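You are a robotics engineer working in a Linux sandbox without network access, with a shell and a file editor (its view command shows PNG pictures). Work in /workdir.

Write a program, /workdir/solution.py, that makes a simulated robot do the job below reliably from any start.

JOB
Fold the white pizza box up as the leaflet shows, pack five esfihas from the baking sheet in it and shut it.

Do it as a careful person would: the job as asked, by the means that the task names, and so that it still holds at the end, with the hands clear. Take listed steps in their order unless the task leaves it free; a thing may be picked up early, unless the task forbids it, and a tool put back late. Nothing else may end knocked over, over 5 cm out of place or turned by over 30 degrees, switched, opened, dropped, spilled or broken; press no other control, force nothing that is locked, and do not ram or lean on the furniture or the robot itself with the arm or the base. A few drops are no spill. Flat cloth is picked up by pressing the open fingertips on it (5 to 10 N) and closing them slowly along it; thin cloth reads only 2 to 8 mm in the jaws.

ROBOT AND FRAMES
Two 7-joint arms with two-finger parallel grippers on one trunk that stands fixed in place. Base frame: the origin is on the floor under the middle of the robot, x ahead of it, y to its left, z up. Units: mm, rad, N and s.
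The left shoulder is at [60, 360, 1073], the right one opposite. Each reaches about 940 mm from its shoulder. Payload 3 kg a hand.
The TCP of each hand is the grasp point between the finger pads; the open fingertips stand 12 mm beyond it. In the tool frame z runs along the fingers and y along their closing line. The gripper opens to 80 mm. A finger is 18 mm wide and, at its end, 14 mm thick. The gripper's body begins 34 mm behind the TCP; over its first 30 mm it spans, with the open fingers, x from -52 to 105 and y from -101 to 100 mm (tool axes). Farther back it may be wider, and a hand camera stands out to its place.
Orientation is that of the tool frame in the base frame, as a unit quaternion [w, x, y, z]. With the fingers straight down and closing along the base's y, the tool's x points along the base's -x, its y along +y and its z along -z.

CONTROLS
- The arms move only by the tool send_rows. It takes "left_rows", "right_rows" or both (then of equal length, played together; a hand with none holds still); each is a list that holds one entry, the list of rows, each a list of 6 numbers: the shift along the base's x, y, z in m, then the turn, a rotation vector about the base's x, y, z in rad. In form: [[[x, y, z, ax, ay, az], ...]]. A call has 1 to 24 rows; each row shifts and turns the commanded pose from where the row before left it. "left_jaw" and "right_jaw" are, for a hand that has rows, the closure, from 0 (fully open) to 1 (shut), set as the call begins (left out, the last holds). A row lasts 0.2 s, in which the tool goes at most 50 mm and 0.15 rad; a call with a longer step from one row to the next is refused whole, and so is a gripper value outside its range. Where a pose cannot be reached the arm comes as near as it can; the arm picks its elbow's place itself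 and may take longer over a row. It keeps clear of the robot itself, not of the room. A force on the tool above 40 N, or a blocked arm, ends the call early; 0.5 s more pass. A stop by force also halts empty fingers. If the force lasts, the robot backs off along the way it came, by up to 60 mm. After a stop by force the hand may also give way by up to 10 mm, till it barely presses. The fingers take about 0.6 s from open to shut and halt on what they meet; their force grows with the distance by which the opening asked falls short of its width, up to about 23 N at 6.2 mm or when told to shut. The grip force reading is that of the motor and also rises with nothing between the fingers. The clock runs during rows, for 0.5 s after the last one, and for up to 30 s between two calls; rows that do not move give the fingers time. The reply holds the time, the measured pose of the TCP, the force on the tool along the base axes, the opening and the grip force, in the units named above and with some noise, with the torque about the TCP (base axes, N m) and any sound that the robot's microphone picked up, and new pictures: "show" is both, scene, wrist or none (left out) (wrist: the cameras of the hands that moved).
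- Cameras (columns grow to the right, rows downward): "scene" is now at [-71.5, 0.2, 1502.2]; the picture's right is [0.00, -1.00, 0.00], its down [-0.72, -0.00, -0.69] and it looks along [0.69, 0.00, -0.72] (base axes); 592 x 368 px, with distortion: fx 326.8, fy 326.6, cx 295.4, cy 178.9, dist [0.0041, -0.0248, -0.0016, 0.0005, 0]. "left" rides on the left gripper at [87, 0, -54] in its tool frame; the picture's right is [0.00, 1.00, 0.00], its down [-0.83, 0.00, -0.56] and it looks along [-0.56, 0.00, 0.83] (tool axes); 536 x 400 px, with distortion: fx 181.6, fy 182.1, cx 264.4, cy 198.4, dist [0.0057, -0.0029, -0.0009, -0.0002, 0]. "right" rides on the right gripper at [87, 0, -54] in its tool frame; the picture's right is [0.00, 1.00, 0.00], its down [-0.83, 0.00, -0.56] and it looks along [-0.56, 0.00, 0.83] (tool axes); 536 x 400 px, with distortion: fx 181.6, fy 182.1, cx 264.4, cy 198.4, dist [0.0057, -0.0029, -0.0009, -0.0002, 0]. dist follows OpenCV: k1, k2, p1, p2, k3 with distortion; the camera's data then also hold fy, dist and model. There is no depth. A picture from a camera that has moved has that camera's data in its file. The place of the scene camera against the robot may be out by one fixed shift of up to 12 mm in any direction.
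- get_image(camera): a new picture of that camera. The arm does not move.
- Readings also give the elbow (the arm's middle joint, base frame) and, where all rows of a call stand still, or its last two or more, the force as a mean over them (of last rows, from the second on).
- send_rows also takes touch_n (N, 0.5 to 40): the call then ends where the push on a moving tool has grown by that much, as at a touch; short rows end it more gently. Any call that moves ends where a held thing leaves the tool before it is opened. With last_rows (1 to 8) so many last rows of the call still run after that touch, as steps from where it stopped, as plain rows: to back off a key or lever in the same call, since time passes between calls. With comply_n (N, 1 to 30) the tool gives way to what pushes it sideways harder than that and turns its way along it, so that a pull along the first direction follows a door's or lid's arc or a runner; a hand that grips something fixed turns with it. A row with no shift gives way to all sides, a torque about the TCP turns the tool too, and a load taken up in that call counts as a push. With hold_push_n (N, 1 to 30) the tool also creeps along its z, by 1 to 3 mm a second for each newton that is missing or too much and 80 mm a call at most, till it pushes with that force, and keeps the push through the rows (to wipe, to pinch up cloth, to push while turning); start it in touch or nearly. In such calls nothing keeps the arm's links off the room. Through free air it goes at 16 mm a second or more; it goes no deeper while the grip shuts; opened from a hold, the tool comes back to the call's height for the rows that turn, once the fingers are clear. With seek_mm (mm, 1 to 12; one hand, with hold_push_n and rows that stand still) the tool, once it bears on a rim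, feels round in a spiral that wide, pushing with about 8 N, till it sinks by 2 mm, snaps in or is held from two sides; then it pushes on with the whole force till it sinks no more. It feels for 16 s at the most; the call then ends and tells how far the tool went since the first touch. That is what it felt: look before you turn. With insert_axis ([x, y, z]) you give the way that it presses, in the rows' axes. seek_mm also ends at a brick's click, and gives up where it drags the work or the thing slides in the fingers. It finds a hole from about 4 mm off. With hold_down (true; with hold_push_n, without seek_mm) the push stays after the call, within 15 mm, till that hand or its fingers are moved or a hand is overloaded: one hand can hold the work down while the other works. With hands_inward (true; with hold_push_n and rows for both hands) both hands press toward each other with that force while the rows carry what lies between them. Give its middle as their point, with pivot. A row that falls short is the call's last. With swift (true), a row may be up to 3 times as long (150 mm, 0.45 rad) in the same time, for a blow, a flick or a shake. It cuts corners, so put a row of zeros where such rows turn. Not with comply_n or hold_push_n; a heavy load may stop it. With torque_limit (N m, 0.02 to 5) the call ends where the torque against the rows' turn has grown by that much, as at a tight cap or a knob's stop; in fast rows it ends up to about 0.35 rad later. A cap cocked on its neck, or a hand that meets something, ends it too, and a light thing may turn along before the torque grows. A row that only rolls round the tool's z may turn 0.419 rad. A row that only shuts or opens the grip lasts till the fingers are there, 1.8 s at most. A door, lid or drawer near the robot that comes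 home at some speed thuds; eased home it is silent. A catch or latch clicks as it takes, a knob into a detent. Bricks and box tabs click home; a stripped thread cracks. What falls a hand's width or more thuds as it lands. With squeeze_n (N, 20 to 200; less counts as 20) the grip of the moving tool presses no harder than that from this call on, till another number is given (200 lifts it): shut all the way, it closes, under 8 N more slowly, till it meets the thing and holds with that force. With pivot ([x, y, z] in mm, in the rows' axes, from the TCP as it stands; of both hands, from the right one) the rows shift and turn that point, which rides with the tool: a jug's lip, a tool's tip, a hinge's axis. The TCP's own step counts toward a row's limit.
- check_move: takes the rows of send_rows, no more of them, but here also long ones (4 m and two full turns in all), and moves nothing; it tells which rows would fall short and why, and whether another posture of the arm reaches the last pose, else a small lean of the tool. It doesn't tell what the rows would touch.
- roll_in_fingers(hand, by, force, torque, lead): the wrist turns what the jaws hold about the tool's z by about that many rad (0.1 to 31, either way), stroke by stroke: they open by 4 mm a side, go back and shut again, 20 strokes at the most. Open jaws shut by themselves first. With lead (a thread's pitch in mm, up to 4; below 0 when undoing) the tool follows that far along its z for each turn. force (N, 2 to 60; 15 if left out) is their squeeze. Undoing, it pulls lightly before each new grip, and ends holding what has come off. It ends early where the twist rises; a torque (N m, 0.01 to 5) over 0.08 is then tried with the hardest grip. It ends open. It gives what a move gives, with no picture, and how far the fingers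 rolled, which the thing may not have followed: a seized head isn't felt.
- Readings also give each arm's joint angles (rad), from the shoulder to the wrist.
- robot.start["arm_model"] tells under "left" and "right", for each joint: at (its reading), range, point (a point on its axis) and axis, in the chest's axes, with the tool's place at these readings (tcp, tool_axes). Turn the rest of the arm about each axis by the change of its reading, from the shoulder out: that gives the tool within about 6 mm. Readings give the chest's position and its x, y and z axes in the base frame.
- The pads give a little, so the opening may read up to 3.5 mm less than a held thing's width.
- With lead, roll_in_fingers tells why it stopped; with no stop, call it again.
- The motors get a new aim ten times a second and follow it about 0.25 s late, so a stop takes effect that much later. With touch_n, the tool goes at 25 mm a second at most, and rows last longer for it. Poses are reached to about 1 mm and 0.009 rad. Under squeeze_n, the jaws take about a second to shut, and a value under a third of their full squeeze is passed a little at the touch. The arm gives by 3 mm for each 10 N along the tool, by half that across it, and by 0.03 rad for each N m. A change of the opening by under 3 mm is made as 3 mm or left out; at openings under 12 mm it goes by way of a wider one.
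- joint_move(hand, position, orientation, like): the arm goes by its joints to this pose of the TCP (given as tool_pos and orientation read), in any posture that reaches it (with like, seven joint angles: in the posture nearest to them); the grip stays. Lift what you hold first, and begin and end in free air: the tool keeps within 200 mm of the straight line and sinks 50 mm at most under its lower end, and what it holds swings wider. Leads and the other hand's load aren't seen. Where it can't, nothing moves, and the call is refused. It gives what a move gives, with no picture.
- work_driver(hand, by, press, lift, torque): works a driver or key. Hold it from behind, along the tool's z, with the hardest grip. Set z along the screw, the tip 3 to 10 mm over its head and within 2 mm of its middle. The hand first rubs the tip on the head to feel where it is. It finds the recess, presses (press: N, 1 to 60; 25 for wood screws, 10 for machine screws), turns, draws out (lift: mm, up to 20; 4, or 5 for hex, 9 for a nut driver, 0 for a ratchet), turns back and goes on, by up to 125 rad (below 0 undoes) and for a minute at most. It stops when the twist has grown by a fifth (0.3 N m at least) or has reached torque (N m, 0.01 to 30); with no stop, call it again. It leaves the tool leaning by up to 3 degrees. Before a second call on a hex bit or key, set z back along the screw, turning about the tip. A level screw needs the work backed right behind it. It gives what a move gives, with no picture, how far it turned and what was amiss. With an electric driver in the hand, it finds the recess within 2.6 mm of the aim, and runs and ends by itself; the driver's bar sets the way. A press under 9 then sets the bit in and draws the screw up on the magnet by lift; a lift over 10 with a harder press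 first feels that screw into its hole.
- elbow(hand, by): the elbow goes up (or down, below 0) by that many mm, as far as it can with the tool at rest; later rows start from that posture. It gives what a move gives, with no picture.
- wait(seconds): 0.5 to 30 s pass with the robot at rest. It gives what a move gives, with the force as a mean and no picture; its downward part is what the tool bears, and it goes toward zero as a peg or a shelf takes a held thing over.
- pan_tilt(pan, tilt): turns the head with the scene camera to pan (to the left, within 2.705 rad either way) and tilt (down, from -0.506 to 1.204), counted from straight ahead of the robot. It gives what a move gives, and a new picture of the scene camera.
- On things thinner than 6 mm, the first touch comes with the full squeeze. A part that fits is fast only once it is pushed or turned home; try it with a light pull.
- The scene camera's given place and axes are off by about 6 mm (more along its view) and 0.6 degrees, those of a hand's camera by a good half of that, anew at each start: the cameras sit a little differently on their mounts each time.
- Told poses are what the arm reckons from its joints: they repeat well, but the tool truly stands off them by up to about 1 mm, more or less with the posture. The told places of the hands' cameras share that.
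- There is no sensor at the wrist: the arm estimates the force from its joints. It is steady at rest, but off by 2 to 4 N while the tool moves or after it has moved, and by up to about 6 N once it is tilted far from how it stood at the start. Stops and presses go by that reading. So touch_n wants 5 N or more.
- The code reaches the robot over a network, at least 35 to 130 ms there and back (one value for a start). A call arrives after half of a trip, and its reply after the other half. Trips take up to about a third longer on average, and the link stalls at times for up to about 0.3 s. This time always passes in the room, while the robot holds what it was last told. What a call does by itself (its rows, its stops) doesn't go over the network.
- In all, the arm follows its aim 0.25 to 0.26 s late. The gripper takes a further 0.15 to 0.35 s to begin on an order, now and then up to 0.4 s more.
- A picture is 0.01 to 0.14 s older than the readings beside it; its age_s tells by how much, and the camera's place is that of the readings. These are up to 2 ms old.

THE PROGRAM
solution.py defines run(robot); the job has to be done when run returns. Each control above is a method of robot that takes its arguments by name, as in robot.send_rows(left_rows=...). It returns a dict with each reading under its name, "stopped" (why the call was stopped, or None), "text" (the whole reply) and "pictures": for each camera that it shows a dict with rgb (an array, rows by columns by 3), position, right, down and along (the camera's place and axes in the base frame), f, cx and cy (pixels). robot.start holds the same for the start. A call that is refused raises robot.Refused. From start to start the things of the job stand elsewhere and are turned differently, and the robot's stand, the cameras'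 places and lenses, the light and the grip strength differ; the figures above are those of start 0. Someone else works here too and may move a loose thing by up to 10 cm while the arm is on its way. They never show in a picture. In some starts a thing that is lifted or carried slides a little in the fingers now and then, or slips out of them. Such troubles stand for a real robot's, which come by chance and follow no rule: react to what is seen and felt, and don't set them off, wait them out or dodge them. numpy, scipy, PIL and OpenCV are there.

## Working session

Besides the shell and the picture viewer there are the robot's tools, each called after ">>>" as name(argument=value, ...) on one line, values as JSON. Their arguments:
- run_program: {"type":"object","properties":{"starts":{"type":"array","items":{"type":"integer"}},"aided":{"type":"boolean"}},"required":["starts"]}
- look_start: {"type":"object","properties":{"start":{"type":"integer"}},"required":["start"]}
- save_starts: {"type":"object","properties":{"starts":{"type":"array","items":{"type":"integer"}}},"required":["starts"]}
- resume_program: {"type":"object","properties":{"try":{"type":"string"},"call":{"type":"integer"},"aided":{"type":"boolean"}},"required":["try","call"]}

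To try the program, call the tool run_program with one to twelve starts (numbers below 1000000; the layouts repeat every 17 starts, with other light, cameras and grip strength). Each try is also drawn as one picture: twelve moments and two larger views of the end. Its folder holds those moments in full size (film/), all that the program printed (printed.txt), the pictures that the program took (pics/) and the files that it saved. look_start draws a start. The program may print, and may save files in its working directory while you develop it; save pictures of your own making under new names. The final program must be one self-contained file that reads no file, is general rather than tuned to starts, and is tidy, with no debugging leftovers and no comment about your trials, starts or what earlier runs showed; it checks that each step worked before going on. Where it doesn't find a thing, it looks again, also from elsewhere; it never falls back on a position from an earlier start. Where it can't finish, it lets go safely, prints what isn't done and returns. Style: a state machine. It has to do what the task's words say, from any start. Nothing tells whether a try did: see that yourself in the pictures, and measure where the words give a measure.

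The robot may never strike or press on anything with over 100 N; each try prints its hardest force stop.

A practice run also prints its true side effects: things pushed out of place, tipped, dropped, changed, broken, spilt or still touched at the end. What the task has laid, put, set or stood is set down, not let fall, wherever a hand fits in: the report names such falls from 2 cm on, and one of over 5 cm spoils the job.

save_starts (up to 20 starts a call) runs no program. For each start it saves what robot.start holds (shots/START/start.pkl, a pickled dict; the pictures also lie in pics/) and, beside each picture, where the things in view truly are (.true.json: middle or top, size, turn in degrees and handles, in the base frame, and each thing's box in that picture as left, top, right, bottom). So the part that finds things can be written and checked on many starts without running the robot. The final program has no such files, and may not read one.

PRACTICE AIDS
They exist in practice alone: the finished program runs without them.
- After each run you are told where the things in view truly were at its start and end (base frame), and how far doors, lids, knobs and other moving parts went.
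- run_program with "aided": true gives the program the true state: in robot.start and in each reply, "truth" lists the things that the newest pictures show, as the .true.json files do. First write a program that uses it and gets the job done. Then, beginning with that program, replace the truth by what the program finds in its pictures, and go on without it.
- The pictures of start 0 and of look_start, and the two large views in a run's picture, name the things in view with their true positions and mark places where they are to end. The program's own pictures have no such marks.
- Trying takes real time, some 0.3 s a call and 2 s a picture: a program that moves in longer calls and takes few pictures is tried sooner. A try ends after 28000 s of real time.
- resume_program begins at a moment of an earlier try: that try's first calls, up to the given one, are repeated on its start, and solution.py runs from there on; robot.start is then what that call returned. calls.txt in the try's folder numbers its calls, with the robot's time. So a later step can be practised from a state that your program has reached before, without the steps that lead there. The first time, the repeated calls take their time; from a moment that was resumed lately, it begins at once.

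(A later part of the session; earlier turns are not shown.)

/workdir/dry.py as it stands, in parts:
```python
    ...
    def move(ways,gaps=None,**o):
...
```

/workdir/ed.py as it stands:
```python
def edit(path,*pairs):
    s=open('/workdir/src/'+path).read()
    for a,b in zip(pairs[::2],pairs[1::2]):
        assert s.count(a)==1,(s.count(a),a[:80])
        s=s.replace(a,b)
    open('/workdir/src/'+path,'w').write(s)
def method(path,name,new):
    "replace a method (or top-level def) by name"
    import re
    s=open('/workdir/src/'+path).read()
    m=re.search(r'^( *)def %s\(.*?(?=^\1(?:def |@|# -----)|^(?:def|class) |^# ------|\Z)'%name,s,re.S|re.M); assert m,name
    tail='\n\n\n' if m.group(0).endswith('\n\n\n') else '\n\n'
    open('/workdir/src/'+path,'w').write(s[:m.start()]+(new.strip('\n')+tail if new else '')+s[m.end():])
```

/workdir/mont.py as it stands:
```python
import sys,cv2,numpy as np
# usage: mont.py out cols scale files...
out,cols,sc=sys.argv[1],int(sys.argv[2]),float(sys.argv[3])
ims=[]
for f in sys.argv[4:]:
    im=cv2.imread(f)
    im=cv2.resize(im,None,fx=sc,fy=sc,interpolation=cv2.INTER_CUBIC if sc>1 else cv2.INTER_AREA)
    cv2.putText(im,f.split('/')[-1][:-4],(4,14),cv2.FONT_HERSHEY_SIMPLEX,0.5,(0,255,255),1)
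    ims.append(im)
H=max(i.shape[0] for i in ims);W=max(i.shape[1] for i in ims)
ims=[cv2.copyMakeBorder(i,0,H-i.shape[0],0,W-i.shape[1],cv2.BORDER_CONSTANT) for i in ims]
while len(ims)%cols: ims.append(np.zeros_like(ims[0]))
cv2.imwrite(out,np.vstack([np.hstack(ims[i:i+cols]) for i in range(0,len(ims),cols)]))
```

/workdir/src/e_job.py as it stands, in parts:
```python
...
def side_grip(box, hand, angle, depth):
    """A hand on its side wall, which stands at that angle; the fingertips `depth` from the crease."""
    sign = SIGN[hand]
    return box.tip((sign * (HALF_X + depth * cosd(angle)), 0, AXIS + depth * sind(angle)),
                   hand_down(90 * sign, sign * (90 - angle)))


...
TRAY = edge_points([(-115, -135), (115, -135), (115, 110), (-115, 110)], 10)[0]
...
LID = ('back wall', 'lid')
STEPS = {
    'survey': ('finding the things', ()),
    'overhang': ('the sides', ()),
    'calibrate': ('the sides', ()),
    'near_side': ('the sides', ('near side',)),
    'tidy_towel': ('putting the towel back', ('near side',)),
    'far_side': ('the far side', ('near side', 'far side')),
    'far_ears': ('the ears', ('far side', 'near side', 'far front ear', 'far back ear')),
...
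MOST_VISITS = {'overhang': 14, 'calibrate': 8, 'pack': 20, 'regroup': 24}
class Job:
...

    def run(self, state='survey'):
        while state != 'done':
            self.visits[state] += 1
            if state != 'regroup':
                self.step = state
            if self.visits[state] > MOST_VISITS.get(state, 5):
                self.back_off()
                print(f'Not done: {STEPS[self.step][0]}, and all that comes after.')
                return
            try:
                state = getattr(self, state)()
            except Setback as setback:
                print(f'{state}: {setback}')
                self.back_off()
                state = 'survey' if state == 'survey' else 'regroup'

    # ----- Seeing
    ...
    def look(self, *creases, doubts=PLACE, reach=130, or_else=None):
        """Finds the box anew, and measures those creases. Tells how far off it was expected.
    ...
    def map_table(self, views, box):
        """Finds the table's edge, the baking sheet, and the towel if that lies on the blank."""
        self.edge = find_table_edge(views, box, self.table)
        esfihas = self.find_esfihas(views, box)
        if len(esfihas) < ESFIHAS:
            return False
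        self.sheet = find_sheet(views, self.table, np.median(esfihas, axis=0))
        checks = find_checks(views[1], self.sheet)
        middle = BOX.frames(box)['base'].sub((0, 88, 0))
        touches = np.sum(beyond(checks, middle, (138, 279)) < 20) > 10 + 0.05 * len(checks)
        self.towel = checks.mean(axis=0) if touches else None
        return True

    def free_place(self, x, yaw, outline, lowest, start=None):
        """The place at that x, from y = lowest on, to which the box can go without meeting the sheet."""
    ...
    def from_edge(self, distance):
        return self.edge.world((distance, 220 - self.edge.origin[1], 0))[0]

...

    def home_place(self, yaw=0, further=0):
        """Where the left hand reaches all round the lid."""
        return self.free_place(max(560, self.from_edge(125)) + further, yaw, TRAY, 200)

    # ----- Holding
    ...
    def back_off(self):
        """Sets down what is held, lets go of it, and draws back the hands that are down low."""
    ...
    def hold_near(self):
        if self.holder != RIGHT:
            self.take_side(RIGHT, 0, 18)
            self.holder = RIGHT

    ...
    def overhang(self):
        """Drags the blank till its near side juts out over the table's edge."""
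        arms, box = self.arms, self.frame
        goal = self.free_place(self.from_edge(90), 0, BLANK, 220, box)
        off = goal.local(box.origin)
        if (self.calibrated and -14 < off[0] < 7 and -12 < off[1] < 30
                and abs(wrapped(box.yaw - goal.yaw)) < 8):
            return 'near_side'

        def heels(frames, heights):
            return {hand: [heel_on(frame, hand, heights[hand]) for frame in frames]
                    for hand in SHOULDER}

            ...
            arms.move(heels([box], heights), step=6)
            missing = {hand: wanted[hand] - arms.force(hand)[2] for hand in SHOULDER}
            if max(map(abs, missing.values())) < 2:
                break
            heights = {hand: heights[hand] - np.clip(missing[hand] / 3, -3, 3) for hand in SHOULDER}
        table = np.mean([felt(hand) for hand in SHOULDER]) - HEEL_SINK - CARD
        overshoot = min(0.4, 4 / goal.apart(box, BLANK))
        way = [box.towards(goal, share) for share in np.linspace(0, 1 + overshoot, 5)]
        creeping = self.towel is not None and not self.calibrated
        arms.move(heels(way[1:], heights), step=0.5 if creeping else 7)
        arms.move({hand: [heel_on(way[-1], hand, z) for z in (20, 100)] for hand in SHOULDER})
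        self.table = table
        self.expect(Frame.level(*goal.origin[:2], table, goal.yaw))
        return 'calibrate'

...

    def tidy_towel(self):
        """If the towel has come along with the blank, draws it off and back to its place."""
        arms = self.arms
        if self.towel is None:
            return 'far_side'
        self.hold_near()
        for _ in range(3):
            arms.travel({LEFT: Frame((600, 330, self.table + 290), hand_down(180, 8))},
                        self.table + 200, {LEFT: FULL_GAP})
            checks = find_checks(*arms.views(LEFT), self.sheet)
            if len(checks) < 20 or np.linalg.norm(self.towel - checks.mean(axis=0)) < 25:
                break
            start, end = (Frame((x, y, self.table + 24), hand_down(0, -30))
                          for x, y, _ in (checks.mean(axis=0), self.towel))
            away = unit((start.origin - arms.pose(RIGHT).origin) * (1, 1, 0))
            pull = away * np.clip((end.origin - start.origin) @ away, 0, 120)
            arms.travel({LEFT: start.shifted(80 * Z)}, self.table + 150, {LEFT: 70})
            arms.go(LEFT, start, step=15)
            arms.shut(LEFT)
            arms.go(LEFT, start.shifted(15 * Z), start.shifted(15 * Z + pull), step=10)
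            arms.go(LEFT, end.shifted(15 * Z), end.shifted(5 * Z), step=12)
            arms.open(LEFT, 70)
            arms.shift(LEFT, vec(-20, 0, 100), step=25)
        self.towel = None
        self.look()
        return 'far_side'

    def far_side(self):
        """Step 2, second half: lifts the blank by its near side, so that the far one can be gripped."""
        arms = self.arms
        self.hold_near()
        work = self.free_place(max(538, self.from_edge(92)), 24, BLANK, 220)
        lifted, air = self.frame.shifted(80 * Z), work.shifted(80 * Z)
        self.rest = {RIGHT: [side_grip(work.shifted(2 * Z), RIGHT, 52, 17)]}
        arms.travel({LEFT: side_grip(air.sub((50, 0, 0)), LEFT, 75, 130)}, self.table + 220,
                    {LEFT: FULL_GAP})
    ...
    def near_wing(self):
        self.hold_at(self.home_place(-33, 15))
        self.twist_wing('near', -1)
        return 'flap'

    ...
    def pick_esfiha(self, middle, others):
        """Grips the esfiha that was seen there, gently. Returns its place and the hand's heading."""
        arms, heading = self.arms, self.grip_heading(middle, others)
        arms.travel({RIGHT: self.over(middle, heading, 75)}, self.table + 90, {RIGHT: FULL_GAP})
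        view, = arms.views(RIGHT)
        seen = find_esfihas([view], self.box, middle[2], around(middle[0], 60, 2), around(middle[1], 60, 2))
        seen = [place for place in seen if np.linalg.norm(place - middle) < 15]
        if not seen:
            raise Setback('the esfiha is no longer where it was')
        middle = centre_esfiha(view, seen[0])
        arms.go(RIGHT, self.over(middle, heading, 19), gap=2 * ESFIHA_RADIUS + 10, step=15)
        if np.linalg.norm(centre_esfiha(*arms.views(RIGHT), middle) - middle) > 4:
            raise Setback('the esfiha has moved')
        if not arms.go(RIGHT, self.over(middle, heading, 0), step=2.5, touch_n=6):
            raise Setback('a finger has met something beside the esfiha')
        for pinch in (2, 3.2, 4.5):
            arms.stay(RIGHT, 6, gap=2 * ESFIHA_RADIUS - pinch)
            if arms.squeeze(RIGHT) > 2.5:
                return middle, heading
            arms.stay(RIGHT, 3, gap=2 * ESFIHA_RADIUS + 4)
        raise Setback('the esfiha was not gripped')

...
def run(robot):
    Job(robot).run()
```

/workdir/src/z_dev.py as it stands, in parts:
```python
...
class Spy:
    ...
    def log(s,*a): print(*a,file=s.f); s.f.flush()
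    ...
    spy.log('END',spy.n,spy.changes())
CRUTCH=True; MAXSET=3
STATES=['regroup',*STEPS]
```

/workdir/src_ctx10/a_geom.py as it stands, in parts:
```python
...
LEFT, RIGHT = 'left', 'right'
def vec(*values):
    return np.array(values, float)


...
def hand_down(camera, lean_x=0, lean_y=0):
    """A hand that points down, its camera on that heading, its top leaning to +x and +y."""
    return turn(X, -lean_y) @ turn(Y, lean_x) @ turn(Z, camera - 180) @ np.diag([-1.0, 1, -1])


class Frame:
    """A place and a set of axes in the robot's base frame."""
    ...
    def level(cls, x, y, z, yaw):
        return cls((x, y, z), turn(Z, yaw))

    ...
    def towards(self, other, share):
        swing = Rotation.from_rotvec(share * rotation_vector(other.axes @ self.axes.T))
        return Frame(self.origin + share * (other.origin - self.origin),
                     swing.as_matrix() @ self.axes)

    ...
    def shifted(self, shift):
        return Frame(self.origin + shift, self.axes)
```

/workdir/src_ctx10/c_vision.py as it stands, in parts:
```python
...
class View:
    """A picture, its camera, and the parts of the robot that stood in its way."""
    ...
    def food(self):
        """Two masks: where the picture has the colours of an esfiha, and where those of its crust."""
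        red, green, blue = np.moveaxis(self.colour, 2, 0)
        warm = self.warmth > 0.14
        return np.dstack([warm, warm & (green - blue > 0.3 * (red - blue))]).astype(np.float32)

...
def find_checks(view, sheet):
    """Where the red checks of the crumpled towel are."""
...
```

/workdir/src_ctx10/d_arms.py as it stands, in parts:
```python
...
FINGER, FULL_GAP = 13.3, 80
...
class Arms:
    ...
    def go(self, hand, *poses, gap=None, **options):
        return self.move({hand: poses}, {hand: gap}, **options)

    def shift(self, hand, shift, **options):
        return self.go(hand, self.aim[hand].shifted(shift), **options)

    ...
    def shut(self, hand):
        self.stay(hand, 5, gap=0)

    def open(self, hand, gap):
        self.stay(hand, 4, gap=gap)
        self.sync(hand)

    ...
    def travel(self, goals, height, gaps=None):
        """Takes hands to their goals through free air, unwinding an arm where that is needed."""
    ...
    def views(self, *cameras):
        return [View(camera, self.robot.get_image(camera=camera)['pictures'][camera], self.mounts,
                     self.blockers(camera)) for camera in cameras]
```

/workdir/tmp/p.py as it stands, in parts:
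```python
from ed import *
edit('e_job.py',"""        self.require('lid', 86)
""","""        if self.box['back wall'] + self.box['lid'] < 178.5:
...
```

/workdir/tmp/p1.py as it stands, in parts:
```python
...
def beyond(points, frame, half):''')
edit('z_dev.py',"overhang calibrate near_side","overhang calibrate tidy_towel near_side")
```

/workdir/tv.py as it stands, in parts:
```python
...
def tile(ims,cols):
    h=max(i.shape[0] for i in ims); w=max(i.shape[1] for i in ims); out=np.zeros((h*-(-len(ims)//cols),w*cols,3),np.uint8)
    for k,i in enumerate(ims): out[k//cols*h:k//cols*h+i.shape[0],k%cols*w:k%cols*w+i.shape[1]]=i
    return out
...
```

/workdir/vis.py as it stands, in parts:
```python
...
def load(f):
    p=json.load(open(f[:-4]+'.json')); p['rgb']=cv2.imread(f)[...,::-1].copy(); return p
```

```bash
cd /workdir; python3 - <<'P'
import cv2,numpy as np
fs=['103/pics/017_left','103/pics/025_left','103/pics/044_left','103/pics/051_left','103/pics/062_left','103/pics/068_left','120/pics/031_left','120/pics/045_left']
ims=[]
for f in fs:
    im=cv2.imread('/workdir/runs/079_start'+f+'.png')[60:360,100:430]; im=cv2.resize(im,None,fx=1.8,fy=1.8,interpolation=cv2.INTER_CUBIC); cv2.putText(im,f,(4,16),0,.6,(0,255,255),1); ims.append(im)
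ims.append(ims[0]*0)
cv2.imwrite('/workdir/tmp/m.png',np.vstack([np.hstack(ims[i:i+3]) for i in (0,3,6)]))
P
```

```text
(no output)
```

View /workdir/tmp/m.png

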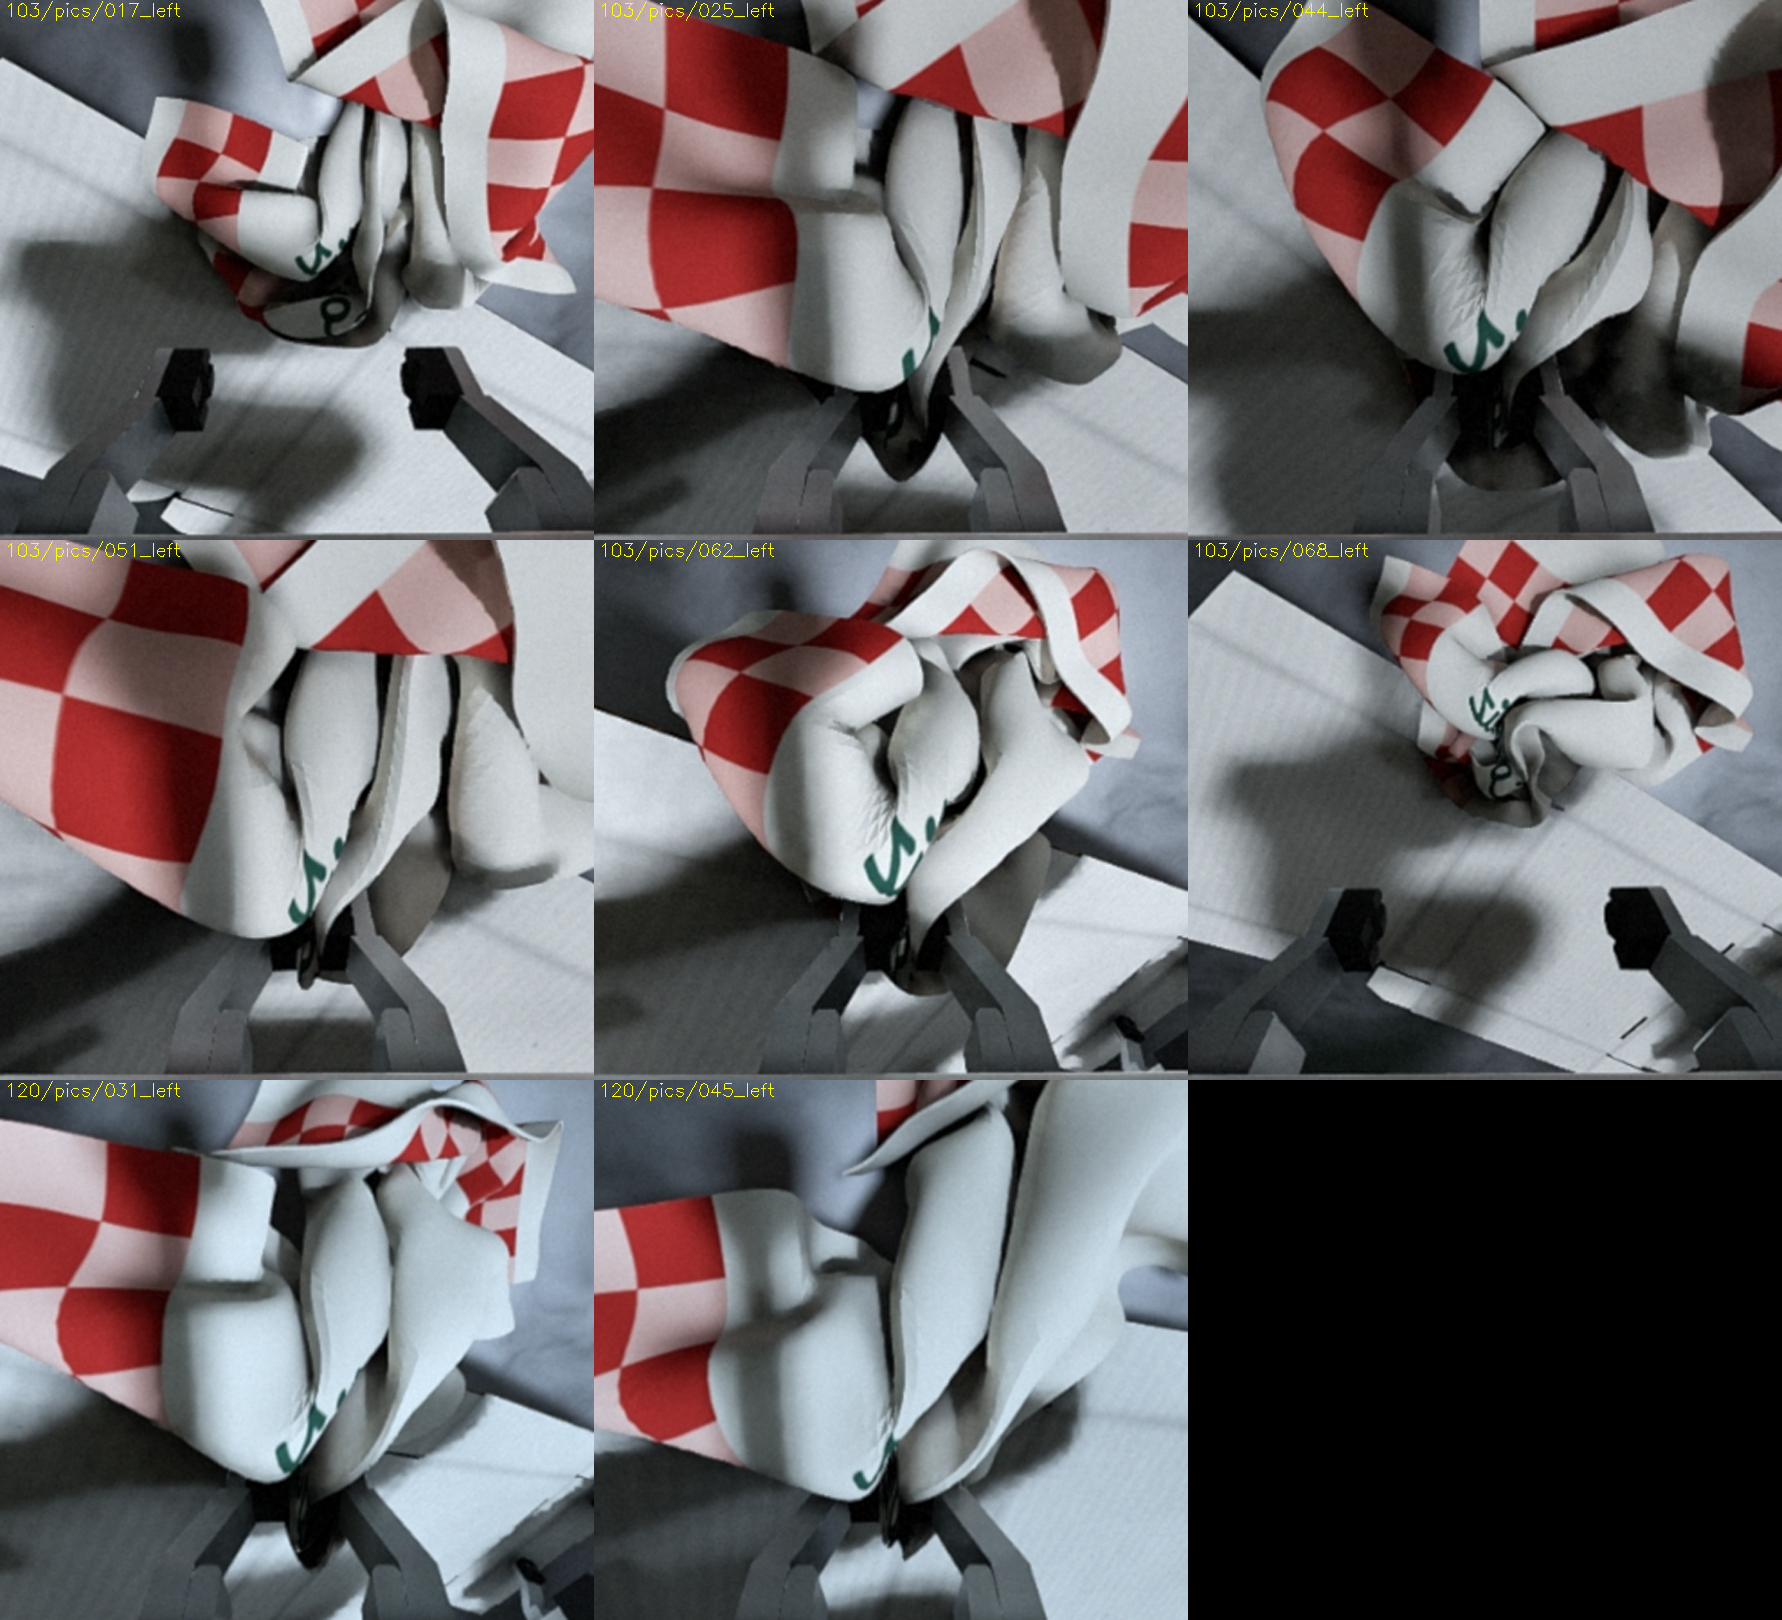

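```bash
cd /workdir
python3 - <<'P'
import re,glob,pickle,numpy as np
for f in sorted(glob.glob('/workdir/runs/07[5-9]_start*/log.txt')):
    last=None; out=[]
    for l in open(f):
        m=re.search(r'box (-?\d+) (-?\d+) (\d+) y(-?\d+)',l)
        if m:
            v=np.array(list(map(int,m.groups())))
            w=l.split()[1] if l.startswith('  ') else l.split()[0]
            if last is not None and np.hypot(*(v-last)[:2])>14 and not re.match('overhang|near_side|far_side|turn_to|slide_to|raise_back|tidy',w): out.append((l.split()[0],w,(v-last).tolist()))
            last=v
        if 'baking sheet' in l and not l.startswith('  1 '): out.append(l.split()[0]+' '+re.search(r'baking sheet[^|]*',l).group(0).strip())
    E0=None
    for p in sorted(glob.glob(f[:-7]+'look_*.pkl')):
        E=np.array([t['centre'] for t in pickle.load(open(p,'rb'))['E']])
        if E0 is None or len(E0)<5: E0=E; continue
        for e in E:
            d=np.linalg.norm(E0-e,axis=1).min()
            if d>8 and e[1]<50 and ('E',tuple(e)) not in out: out.append(('E',tuple(e)))
    print(f[14:26],out)
P
```

```text
075_start102 []
075_start103 [('168', 'close_on:1005', [11, 12, 0, 0]), ('174', 'fold_ear:1279', [7, -29, 3, -10]), ('175', 'fold_ear:1280', [-4, 21, -3, 7])]
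075_start105 []
075_start106 []
075_start107 [('100', 'fold_ear:1279', [-20, 14, 0, -10]), ('122', 'near_ears:1309', [14, 12, 0, 3]), ('140', 'near_ears:1309', [15, 9, -1, 4])]
075_start109 []
075_start110 []
075_start115 [('80', 'fold_ear:1279', [-14, 6, 0, -7])]
076_start103 [('E', (np.float64(515.0), np.float64(-101.0), np.float64(753.0))), ('E', (np.float64(584.0), np.float64(-143.0), np.float64(753.0))), ('E', (np.float64(505.0), np.float64(-192.0), np.float64(753.0)))]
076_start104 []
076_start109 []
076_start115 []
077_start103 [('37', 'L[142', [5, 17, 5, -4]), ('39', 'L[356', [74, 27, -8, -33])]
077_start104 []
077_start105 []
077_start106 []
077_start107 [('E', (np.float64(628.0), np.float64(-88.0), np.float64(753.0)))]
077_start108 []
077_start109 []
077_start111 []
077_start113 []
077_start116 []
077_start117 []
077_start120 []
079_start103 [('39', 'L[110', [-37, 17, -1, 12])]
079_start104 []
079_start105 []
079_start106 []
079_start109 []
079_start112 []
079_start117 []
079_start120 [('39', 'L[', [2, 19, -6, -16])]
079_start137 []
```

```bash
cd /workdir; for f in runs/07[79]_start*/log.txt; do echo $f $(sed -n '/STATE tidy_towel/,/STATE far_side/p' $f | grep -c "^  "); done | awk '$2>0' | tr '\n' ';'; sed -n '/STATE near_side/,$p' runs/076_start103/log.txt | cut -c1-160 | head -30; sed -n '/STATE tidy_towel/,/STATE far_side/p' runs/079_start106/log.txt | cut -c1-200
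```

```text
runs/079_start105/log.txt 1;runs/079_start117/log.txt 1;STATE near_side at call 26 t=66 table 740.5 edge [409.8   0. ] sheet [ 580.8 -147.    45. ] clock 52:32
  27 near_side:1290 R[-151    1   40] F[0 1 2] g72.0/0 |   
LOOK 29 err [ 1.2  1.9 -1.2  0.2] agr 0.74 n2 3s 
  30 near_side:1296 R[-107    0    8] F[ 0 -1  1] g72.0/0 |   
  31 close_on:1087 R[-107   -1    9] F[0 0 4] g2.9/29 | NS=33 box 504 222 742 y0 t0  
  32 near_side:1301 R[-84   0  15] F[-1  0  2] g2.7/29 | NS=41 box 526 220 745 y-1 t1  
  33 near_side:1301 R[-66   0  21] F[ 0  0 -2] g2.7/30 | NS=106 box 530 218 746 y-2 t2  
  34 near_side:1301 R[-82   0  18] F[ 1 -2  1] g2.7/29 | NS=54 box 526 219 745 y-1 t2  
STATE tidy_towel at call 34 t=96 table 740.5 edge [409.8   0. ] sheet [ 580.8 -147.    45. ] clock 53:20
  35 tidy_towel:1314 L[ 66 111 279] F[ 1 -1  0] g79.6/0 |   
  37 tidy_towel:1323 L[164 155 145] F[1 0 2] g69.5/0 |   
  38 tidy_towel:1323 L[168 157  93] F[ 2 -1  3] g69.5/0 |   
  39 tidy_towel:1324 L[169 156  13] F[1 0 0] g69.5/0 |   
  40 tidy_towel:1325 L[168 156  15] F[ 1 -1  3] g3.8/29 |   
  41 tidy_towel:1326 L[262 206  24] F[-25 -16  -1] g3.8/29 | FW=2 NS=51 box 540 210 752 y-7 t4  
  42 tidy_towel:1327 L[340  71  14] F[-32  -4   3] g3.4/29 | NS=45 BW=-2 FWg=-2 FBE=-2 box 535 165 751 y-29 t4  
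  43 tidy_towel:1328 L[340  71  14] F[1 1 1] g70.5/0 | NS=54 BW=5 FBE=1 box 521 188 753 y-19 t5  
  44 tidy_towel:1329 L[329  73 117] F[ 2  0 -1] g70.5/0 | NBE=2  
  45 tidy_towel:1314 L[ 87 108 272] F[0 1 2] g80.0/0 | box 521 191 753 y-17 t6  
  46 tidy_towel:1314 L[ 66 110 279] F[ 1 -1  2] g80.0/0 |   
  48 tidy_towel:1323 L[247 109 145] F[ 0 -1  1] g69.9/0 |   
  49 tidy_towel:1323 L[254 108  94] F[1 0 1] g69.9/0 |   
  50 tidy_towel:1324 L[256 109  13] F[ 1 -1  1] g69.9/0 |   
  51 tidy_towel:1325 L[254 108  14] F[ 1 -1  4] g4.4/29 |   
  52 tidy_towel:1326 L[321 126  22] F[-34 -10   0] g4.4/28 | NS=45 BW=1 box 540 178 757 y-23 t2  
  53 tidy_towel:1327 L[340  71  14] F[-33  -5   1] g4.4/29 | BW=-2 FWg=-5 box 534 163 750 y-31 t3  
  54 tidy_towel:1328 L[339  71  14] F[-1  0  2] g70.1/0 | NS=54 BW=5 FWg=-1 box 520 188 752 y-19 t5  
  55 tidy_towel:1329 L[329  74 118] F[0 0 0] g70.1/0 |   
  56 tidy_towel:1314 L[ 87 108 271] F[1 0 3] g80.0/0 | box 523 196 753 y-15 t5  
  57 tidy_towel:1314 L[ 66 111 279] F[2 0 1] g80.0/0 |   
STATE tidy_towel at call 36 t=98 table 740.0 edge [407.9   0.3] sheet [ 592.4 -105.    97.5] clock 16:38
STATE far_side at call 36 t=98 table 740.0 edge [407.9   0.3] sheet [ 592.4 -105.    97.5] clock 16:38
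```

```bash
cd /workdir; python3 - <<'P'
import re,glob,pickle,numpy as np
for d in sorted(glob.glob('/workdir/runs/07[5-9]_start*')):
    o=[]
    for p in sorted(glob.glob(d+'/look_*.pkl')):
        t=pickle.load(open(p,'rb'))['T'].get('checked towel')
        if t and (not o or np.abs(np.array(t['centre'])-o[-1][1]).max()>3): o.append((p[-7:-4],np.array(t['centre']).astype(int)))
    s=sorted(glob.glob(d+'/state_*.pkl'))
    tw=pickle.load(open(s[1],'rb'))['towel'] if len(s)>1 else '-'
    print(d[14:],'L',int(d[-3:])%17,'towel',None if tw is None else np.round(tw) if not isinstance(tw,str) else tw,*['%s:%s'%a for a in o[:5]])
P
```

```text
075_start102 L 0 towel None
075_start103 L 1 towel [864. 287. 770.] 098:[888 264 756] 136:[672 390 759] 147:[606 432 752] 157:[593 430 753] 177:[599 424 753]
075_start105 L 3 towel [879. 350. 770.] 089:[874 400 759]
075_start106 L 4 towel None
075_start107 L 5 towel None
075_start109 L 7 towel None
075_start110 L 8 towel [918. 329. 770.]
075_start115 L 13 towel None
076_start103 L 1 towel [863. 285. 770.] 068:[843 277 752]
076_start104 L 2 towel -
076_start109 L 7 towel -
076_start115 L 13 towel -
077_start103 L 1 towel -
077_start104 L 2 towel [910. 274. 770.]
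077_start105 L 3 towel [880. 350. 770.]
077_start106 L 4 towel None
077_start107 L 5 towel None
077_start108 L 6 towel None
077_start109 L 7 towel None
077_start111 L 9 towel None
077_start113 L 11 towel None
077_start116 L 14 towel None
077_start117 L 15 towel [871. 323. 770.]
077_start120 L 1 towel -
079_start103 L 1 towel -
079_start104 L 2 towel None
079_start105 L 3 towel [878. 349. 770.]
079_start106 L 4 towel None
079_start109 L 7 towel None
079_start112 L 10 towel None 057:[924 250 759]
079_start117 L 15 towel [872. 322. 770.]
079_start120 L 1 towel -
079_start137 L 1 towel -
```

```bash
cd /workdir; python3 mont.py tmp/m.png 3 1.0 runs/079_start106/pics/003_left.png runs/077_start107/pics/003_left.png runs/079_start104/pics/003_left.png runs/079_start106/film/*01*.png runs/079_start106/film/*11*.png runs/079_start105/pics/003_left.png 2>&1 | tail -1; ls runs/079_start106/film
```

```text
00_0s.png
01_33s.png
02_69s.png
03_100s.png
04_125s.png
05_162s.png
06_231s.png
07_291s.png
08_369s.png
09_464s.png
10_623s.png
11_728s.png
```

View /workdir/tmp/m.png

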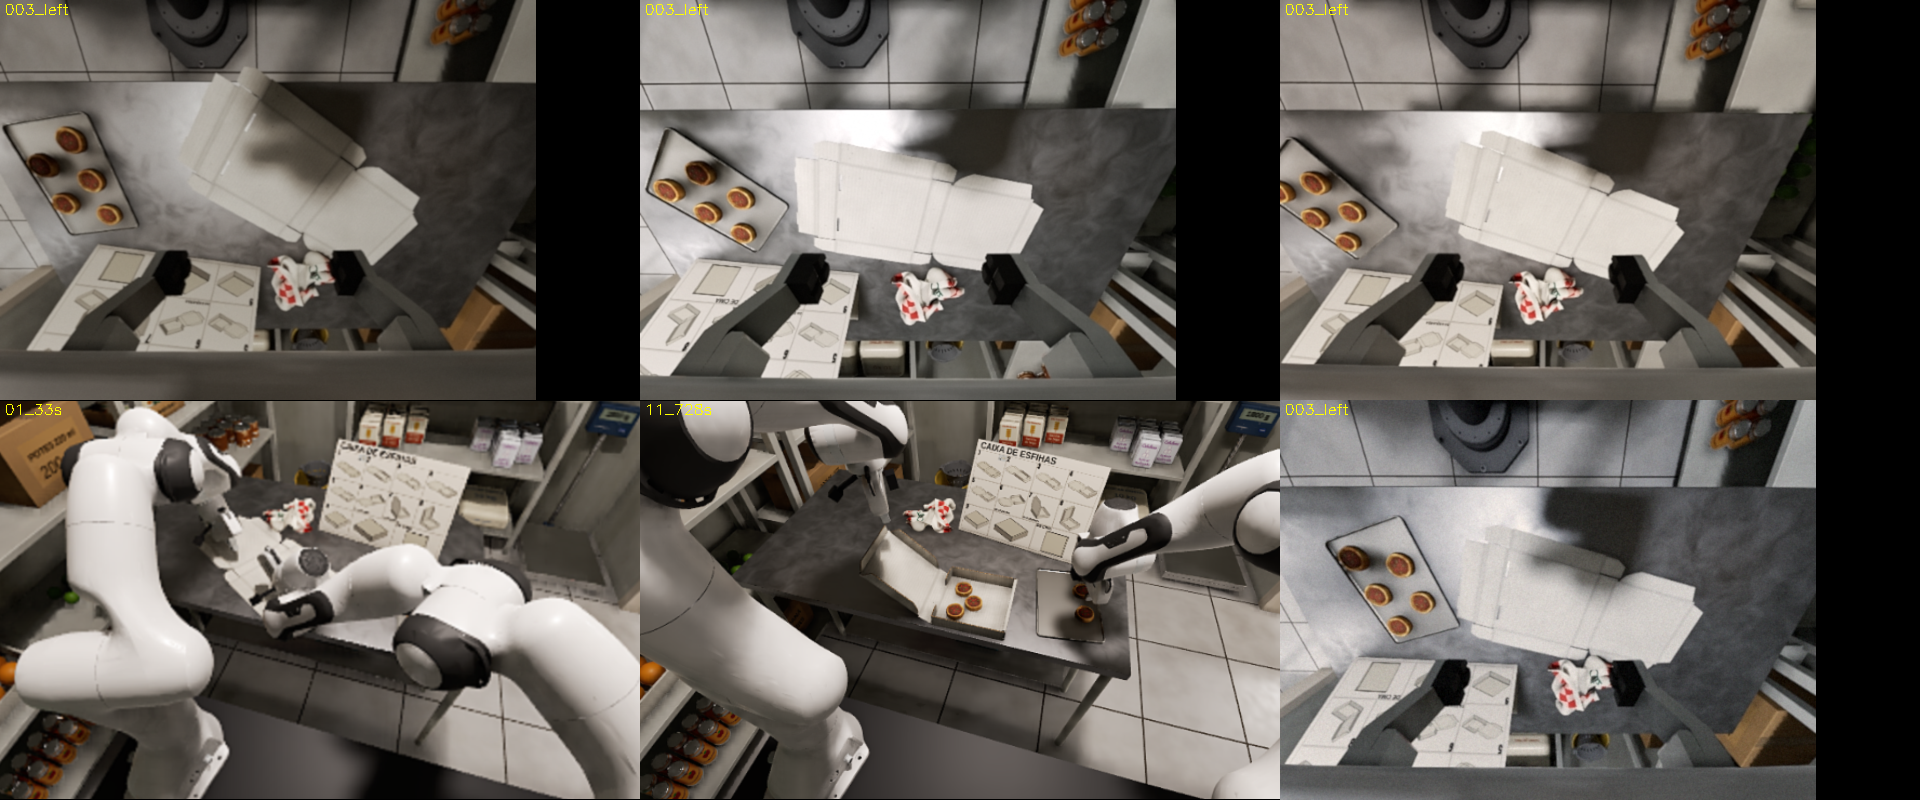

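```bash
cd /workdir; ls runs/079_start106/pics | grep png | tail -12 | tr '\n' ' '; grep -E "MOUNTS" runs/079_start1*/log.txt | cut -c1-170; grep -E "^LOOK" runs/079_start106/log.txt | cut -c1-120
```

```text
368_left.png 369_right.png 372_right.png 374_right.png 376_right.png 379_left.png 380_right.png 383_left.png 384_right.png 386_right.png 388_right.png 390_right.png runs/079_start104/log.txt:MOUNTS [ 0.1  2.7  4.7 -0.5  0.3  0.4] [ 3.8 -0.9  6.6 -0.3  0.2 -0.5] [ 4.3  1.9  0.4  0.1  0.  -0.2]
runs/079_start105/log.txt:MOUNTS [-2.9 -5.3  8.8 -0.2 -0.2 -0.2] [ 3.4 -3.3  1.4  0.3 -0.  -0.3] [ 4.   1.3  0.3 -0.3  0.2 -0.2]
runs/079_start105/log.txt:MOUNTS [-2.9 -5.3  8.8 -0.2 -0.2 -0.2] [ 3.4 -3.3  1.4  0.3 -0.  -0.3] [ 4.   1.3  0.3 -0.3  0.2 -0.2]
runs/079_start106/log.txt:MOUNTS [-1.4 -2.4  4.7 -0.1 -0.1 -0.3] [ 3.  -0.1  1.5 -0.5  0.2 -0.2] [ 2.4  2.7  0.5 -0.2  0.4 -0.4]
runs/079_start109/log.txt:MOUNTS [ 5.   2.  10.9 -0.5  0.7 -0.4] [ 0.2 -1.5 -6.  -0.4  0.1 -0.1] [ 1.3 -2.4 -5.  -0.1 -0.1  0.2]
runs/079_start112/log.txt:MOUNTS [ 1.5  2.2 -1.  -0.2  0.4  0.2] [ 3.9  1.4 -4.3 -0.3 -0.3  0.2] [ 1.  -1.1 -1.8 -0.2  0.2  0.3]
runs/079_start117/log.txt:MOUNTS [-1.3 -1.  11.9 -0.1  0.6  0.5] [-1.3 -4.6  1.  -0.4 -0.1  0.1] [ 1.8  2.5 -6.   0.1 -0.   0.3]
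runs/079_start117/log.txt:MOUNTS [-1.3 -1.  11.9 -0.1  0.6  0.5] [-1.3 -4.6  1.  -0.4 -0.1  0.1] [ 1.8  2.5 -6.   0.1 -0.   0.3]
LOOK 7 err [-5.  -1.8 -0.7  0. ] agr 0.60 n2 4s 
LOOK 19 err [-4.  -2.1 -0.7 -0.4] agr 0.81 n2 5s 
LOOK 23 err [ 2.1  4.2 -0.7  0. ] agr 0.65 n2 4s 
LOOK 27 err [-5.4 -3.3 -0.7 -0.5] agr 0.48 n3 5s 
LOOK 31 err [-0.4 -0.  -0.7  0. ] agr 0.84 n2 4s 
LOOK 39 err [ 0.8 -1.  -1.6  0.4] agr 0.91 n1 1s 
LOOK 50 err [-0.2  0.4 -0.7  0.7] agr 0.71 n1 3s FS 55/57 
LOOK 60 err [-0.1  1.6 -0.7  0.9] agr 0.77 n1 4s FS 52/52 FFE 86/85 FBE 88/84 
LOOK 70 err [ 0.2 -0.1  0.3 -0.1] agr 0.60 n1 2s NS 53/53 
LOOK 79 err [0.3 1.  0.3 0.3] agr 0.74 n1 2s NS 79/78 
LOOK 91 err [0.1 0.5 0.3 0.2] agr 0.75 n1 3s NS 79/78 NFE 88/86 NBE 92/86 
LOOK 103 err [-0.5  1.   0.3  0.3] agr 0.72 n1 2s FW 32/32 
LOOK 125 err [-2.   3.   0.3  1. ] agr 0.63 n1 2s FW 89/89 
LOOK 137 err [ 0.5  2.6 -0.7  0.9] agr 0.57 n1 4s BW 1/-0 LID -1/-0? 
LOOK 149 err [1.3 2.4 0.3 1. ] agr 0.57 n1 3s BW 33/91? LID 9/9 
LOOK 155 err [-0.4  2.3  0.3  0.3] agr 0.59 n1 3s BW 32/91? LID 9/9 
LOOK 164 err [-0.9  2.2  0.3  0.5] agr 0.58 n1 4s BW 30/91? LID 9/9 FWg 60/56? 
LOOK 170 err [-0.8  2.1  0.3  0.6] agr 0.50 n1 3s BW 30/31? LID 9/8 
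LOOK 187 err [-0.6  1.9  0.3  0.7] agr 0.64 n2 13s BW 31/31? LID 9/8 NW 32/31 
LOOK 195 err [1.8 1.5 0.3 0.1] agr 0.60 n1 4s BW 27/31? LID 12/8 
LOOK 206 err [-0.2  2.6  0.3 -0.4] agr 0.46 n1 4s BW 26/31? LID 12/9 NW 56/56? 
LOOK 212 err [0.2 2.3 0.3 0.7] agr 0.52 n1 3s BW 26/31? LID 13/8 
LOOK 220 err [ 0.2  3.  -0.7  0.8] agr 0.52 n1 4s BW 33/31? LID 10/9 FL 57/56 
LOOK 234 err [ 1.4 -0.6 -0.7  0.3] agr 0.49 n2 4s BW 1/31? FWg 92/92 
LOOK 248 err [-1.   4.6  0.3 -0.2] agr 0.49 n2 8s BW 1/-2? NW 88/92? 
LOOK 260 err [1.6 2.7 0.3 0.8] agr 0.49 n1 3s BW 26/91? LID 15/9 
LOOK 268 err [-0.8  1.4  0.3  0.5] agr 0.54 n2 5s BW 28/91? 
LOOK 283 err [-0.5  1.4  0.3  0.5] agr 0.54 n2 4s 
LOOK 298 err [-0.8  1.4  0.3  0.5] agr 0.55 n2 5s 
LOOK 308 err [-0.5  1.7  0.3  0.2] agr 0.59 n2 8s 
LOOK 312 err [-1.   1.7  0.3  0.4] agr 0.54 n2 4s 
LOOK 327 err [-0.6  1.1  0.3  0.5] agr 0.55 n2 3s 
LOOK 337 err [ 0.6 -0.3  0.3  0.5] agr 0.69 n2 5s 
LOOK 341 err [-0.8  0.8  0.3  0.5] agr 0.54 n2 3s 
```

```bash
cd /workdir; python3 mont.py tmp/m.png 3 1.0 runs/079_start106/pics/{372_right,374_right,376_right,386_right,388_right,390_right}.png; python3 - <<'P'
exec(open('/workdir/tv.py').read())
ims=[]
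for n in (374,376,388,390):
    p=json.load(open(f'/workdir/runs/079_start106/pics/{n}_right.json')); p['rgb']=cv2.imread(f'/workdir/runs/079_start106/pics/{n}_right.png')[...,::-1]
    v=View('right',p,Counter(),[]); ims.append((np.dstack([v.food()[...,0]]*3)*255).astype(np.uint8)[:,:])
a=cv2.imread('/workdir/tmp/m.png'); b=tile(ims,4); b=cv2.resize(b,(a.shape[1],int(b.shape[0]*a.shape[1]/b.shape[1]))); cv2.imwrite('/workdir/tmp/m.png',np.vstack([a,b]))
P
```

```text
(no output)
```

View /workdir/tmp/m.png

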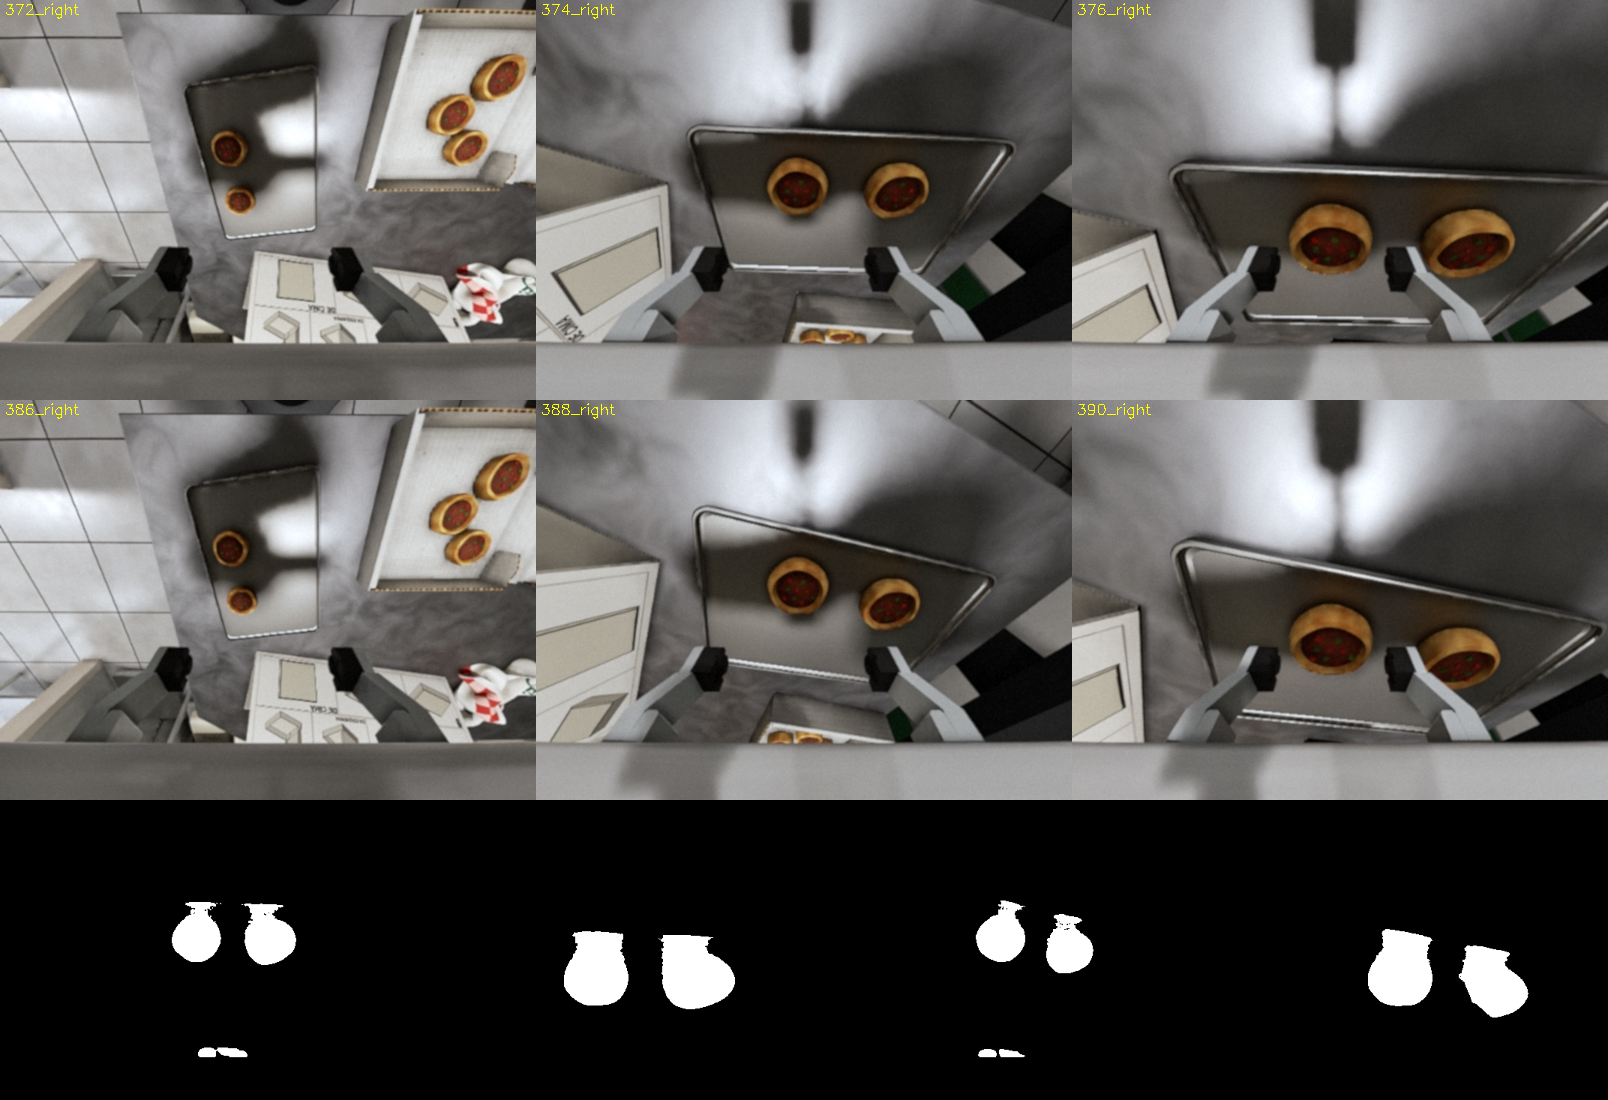

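```bash
cd /workdir; python3 - <<'P'
from ed import *
f='e_job.py'
edit(f,"middle) - middle) > 4:","middle) - middle) > 10:",
"        creeping = self.towel is not None and not self.calibrated\n        arms.move(heels(way[1:], heights), step=0.5 if creeping else 7)\n",
"        arms.move(heels(way[1:], heights), step=7 if self.calibrated else 0.5)\n",
'''        """Drags the blank till its near side juts out over the table's edge."""''',
'''        """Drags the blank till its near side juts out over the table's edge.

        The first drag creeps, so that a towel which lies against the blank stays where it is.
        """''',
'''    def home_place(self, yaw=0, further=0):
        """Where the left hand reaches all round the lid."""
        return self.free_place(max(560, self.from_edge(125)) + further, yaw, TRAY, 200)
''','''    def home_place(self, yaw=0, nearest=560):
        """Where the left hand reaches all round the lid."""
        return self.free_place(max(nearest, self.from_edge(125)), yaw, TRAY, 200)
''',"self.home_place(-33, 15)","self.home_place(-33, 602)",
"(138, 279)) < 20)","(138, 279)) < 25)")
method(f,'run','''    def run(self, state='survey'):
        while state not in ('done', 'stuck'):
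            self.visits[state] += 1
            if state != 'regroup':
                self.step = state
            try:
                too_often = self.visits[state] > MOST_VISITS.get(state, 5)
                state = 'stuck' if too_often else getattr(self, state)()
            except Setback as setback:
                print(f'{state}: {setback}')
                self.back_off()
                state = 'survey' if state == 'survey' else 'regroup'
        if state == 'stuck':
            self.back_off()
            print(f'Not done: {STEPS[self.step][0]}, and all that comes after.')
''')
method(f,'tidy_towel','''    def tidy_towel(self):
        """If the towel has come along with the blank, draws it gently back to its place."""
        arms = self.arms
        if self.towel is None:
            return 'far_side'
        arms.travel({LEFT: Frame((600, 330, self.table + 290), hand_down(180, 8))},
                    self.table + 200, {LEFT: FULL_GAP})
        checks = find_checks(*arms.views(LEFT), self.sheet)
        if len(checks) < 20 or np.linalg.norm(self.towel - checks.mean(axis=0)) < 45:
            return 'far_side'
        if self.visits['tidy_towel'] > 2:
            return 'put_back'
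        self.hold_near()
        start, end = (Frame((x, y, self.table + 24), hand_down(0, -30))
                      for x, y, _ in (checks.mean(axis=0), self.towel))
        arms.travel({LEFT: start.shifted(80 * Z)}, self.table + 150, {LEFT: 70})
        arms.go(LEFT, start, step=15)
        arms.shut(LEFT)
        arms.go(LEFT, start.shifted(12 * Z), end.shifted(12 * Z), step=4, touch_n=7)
        arms.open(LEFT, 70)
        arms.shift(LEFT, vec(-20, 0, 100), step=25)
        self.look()
        return 'tidy_towel'

    def put_back(self):
        """The towel will not come off without force, so the blank takes it back to its place."""
        print('The towel is caught on the card.')
        self.hold_near()
        first = self.first_look[1]
        start, goal = self.frame, Frame.level(first['x'], first['y'], self.table, first['yaw'])
        with suppress(Setback):
            self.arms.go(RIGHT, *[side_grip(start.towards(goal, share).shifted(4 * Z), RIGHT, 55, 17)
                                  for share in np.linspace(0, 1, 4)], step=8, twist=3)
        return 'stuck'
''')
edit(f,"""    'tidy_towel': ('putting the towel back', ('near side',)),
""","""    'tidy_towel': ('the far side', ('near side',)),
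    'put_back': ('the far side', ('near side',)),
""")
edit('z_dev.py',"CRUTCH=True; MAXSET=3","CRUTCH=False; MAXSET=6")
P
sed -n '/def run(self/,/# ----- Seeing/p' src/e_job.py; tail -5 src/e_job.py; python3 dry.py | tail -9; grep -n "first_look" src/*.py
```

```text
    def run(self, state='survey'):
        while state not in ('done', 'stuck'):
            self.visits[state] += 1
            if state != 'regroup':
                self.step = state
            try:
                too_often = self.visits[state] > MOST_VISITS.get(state, 5)
                state = 'stuck' if too_often else getattr(self, state)()
            except Setback as setback:
                print(f'{state}: {setback}')
                self.back_off()
                state = 'survey' if state == 'survey' else 'regroup'
        if state == 'stuck':
            self.back_off()
            print(f'Not done: {STEPS[self.step][0]}, and all that comes after.')

    # ----- Seeing
        return 'done'


def run(robot):
    Job(robot).run()
14 [548. 220.   0.] [568. 220.  45.] [583. 200.   0.] [566. 150.   0.]
15 [498. 255.   0.] [538. 250.  39.] [560. 200.   0.] [516. 165.   0.]
16 [498. 220.   0.] [538. 220.  45.] [560. 200.   0.] [516. 150.   0.]
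near_side:486 r 5:11
far_ears:591>fold_ear:580 l 5:9 7:10
pack:995>carry_esfiha:941 r 5:7 7:3
pack:995 r 7:11
pack:995>carry_esfiha:937 r 7:9
pack:995>carry_esfiha:943 r 7:11
src/e_job.py:124:        self.edge = self.sheet = self.towel = self.first_look = self.views = None
src/e_job.py:401:                    self.first_look = views, dict(box)
src/e_job.py:468:            self.map_table(*self.first_look)
src/e_job.py:520:        first = self.first_look[1]
src/z_dev.py:87:            d={k:('F',v.origin,v.axes) if isinstance(v,Frame) else v for k,v in job.__dict__.items() if k not in('arms','views','first_look') and not callable(v)}
```

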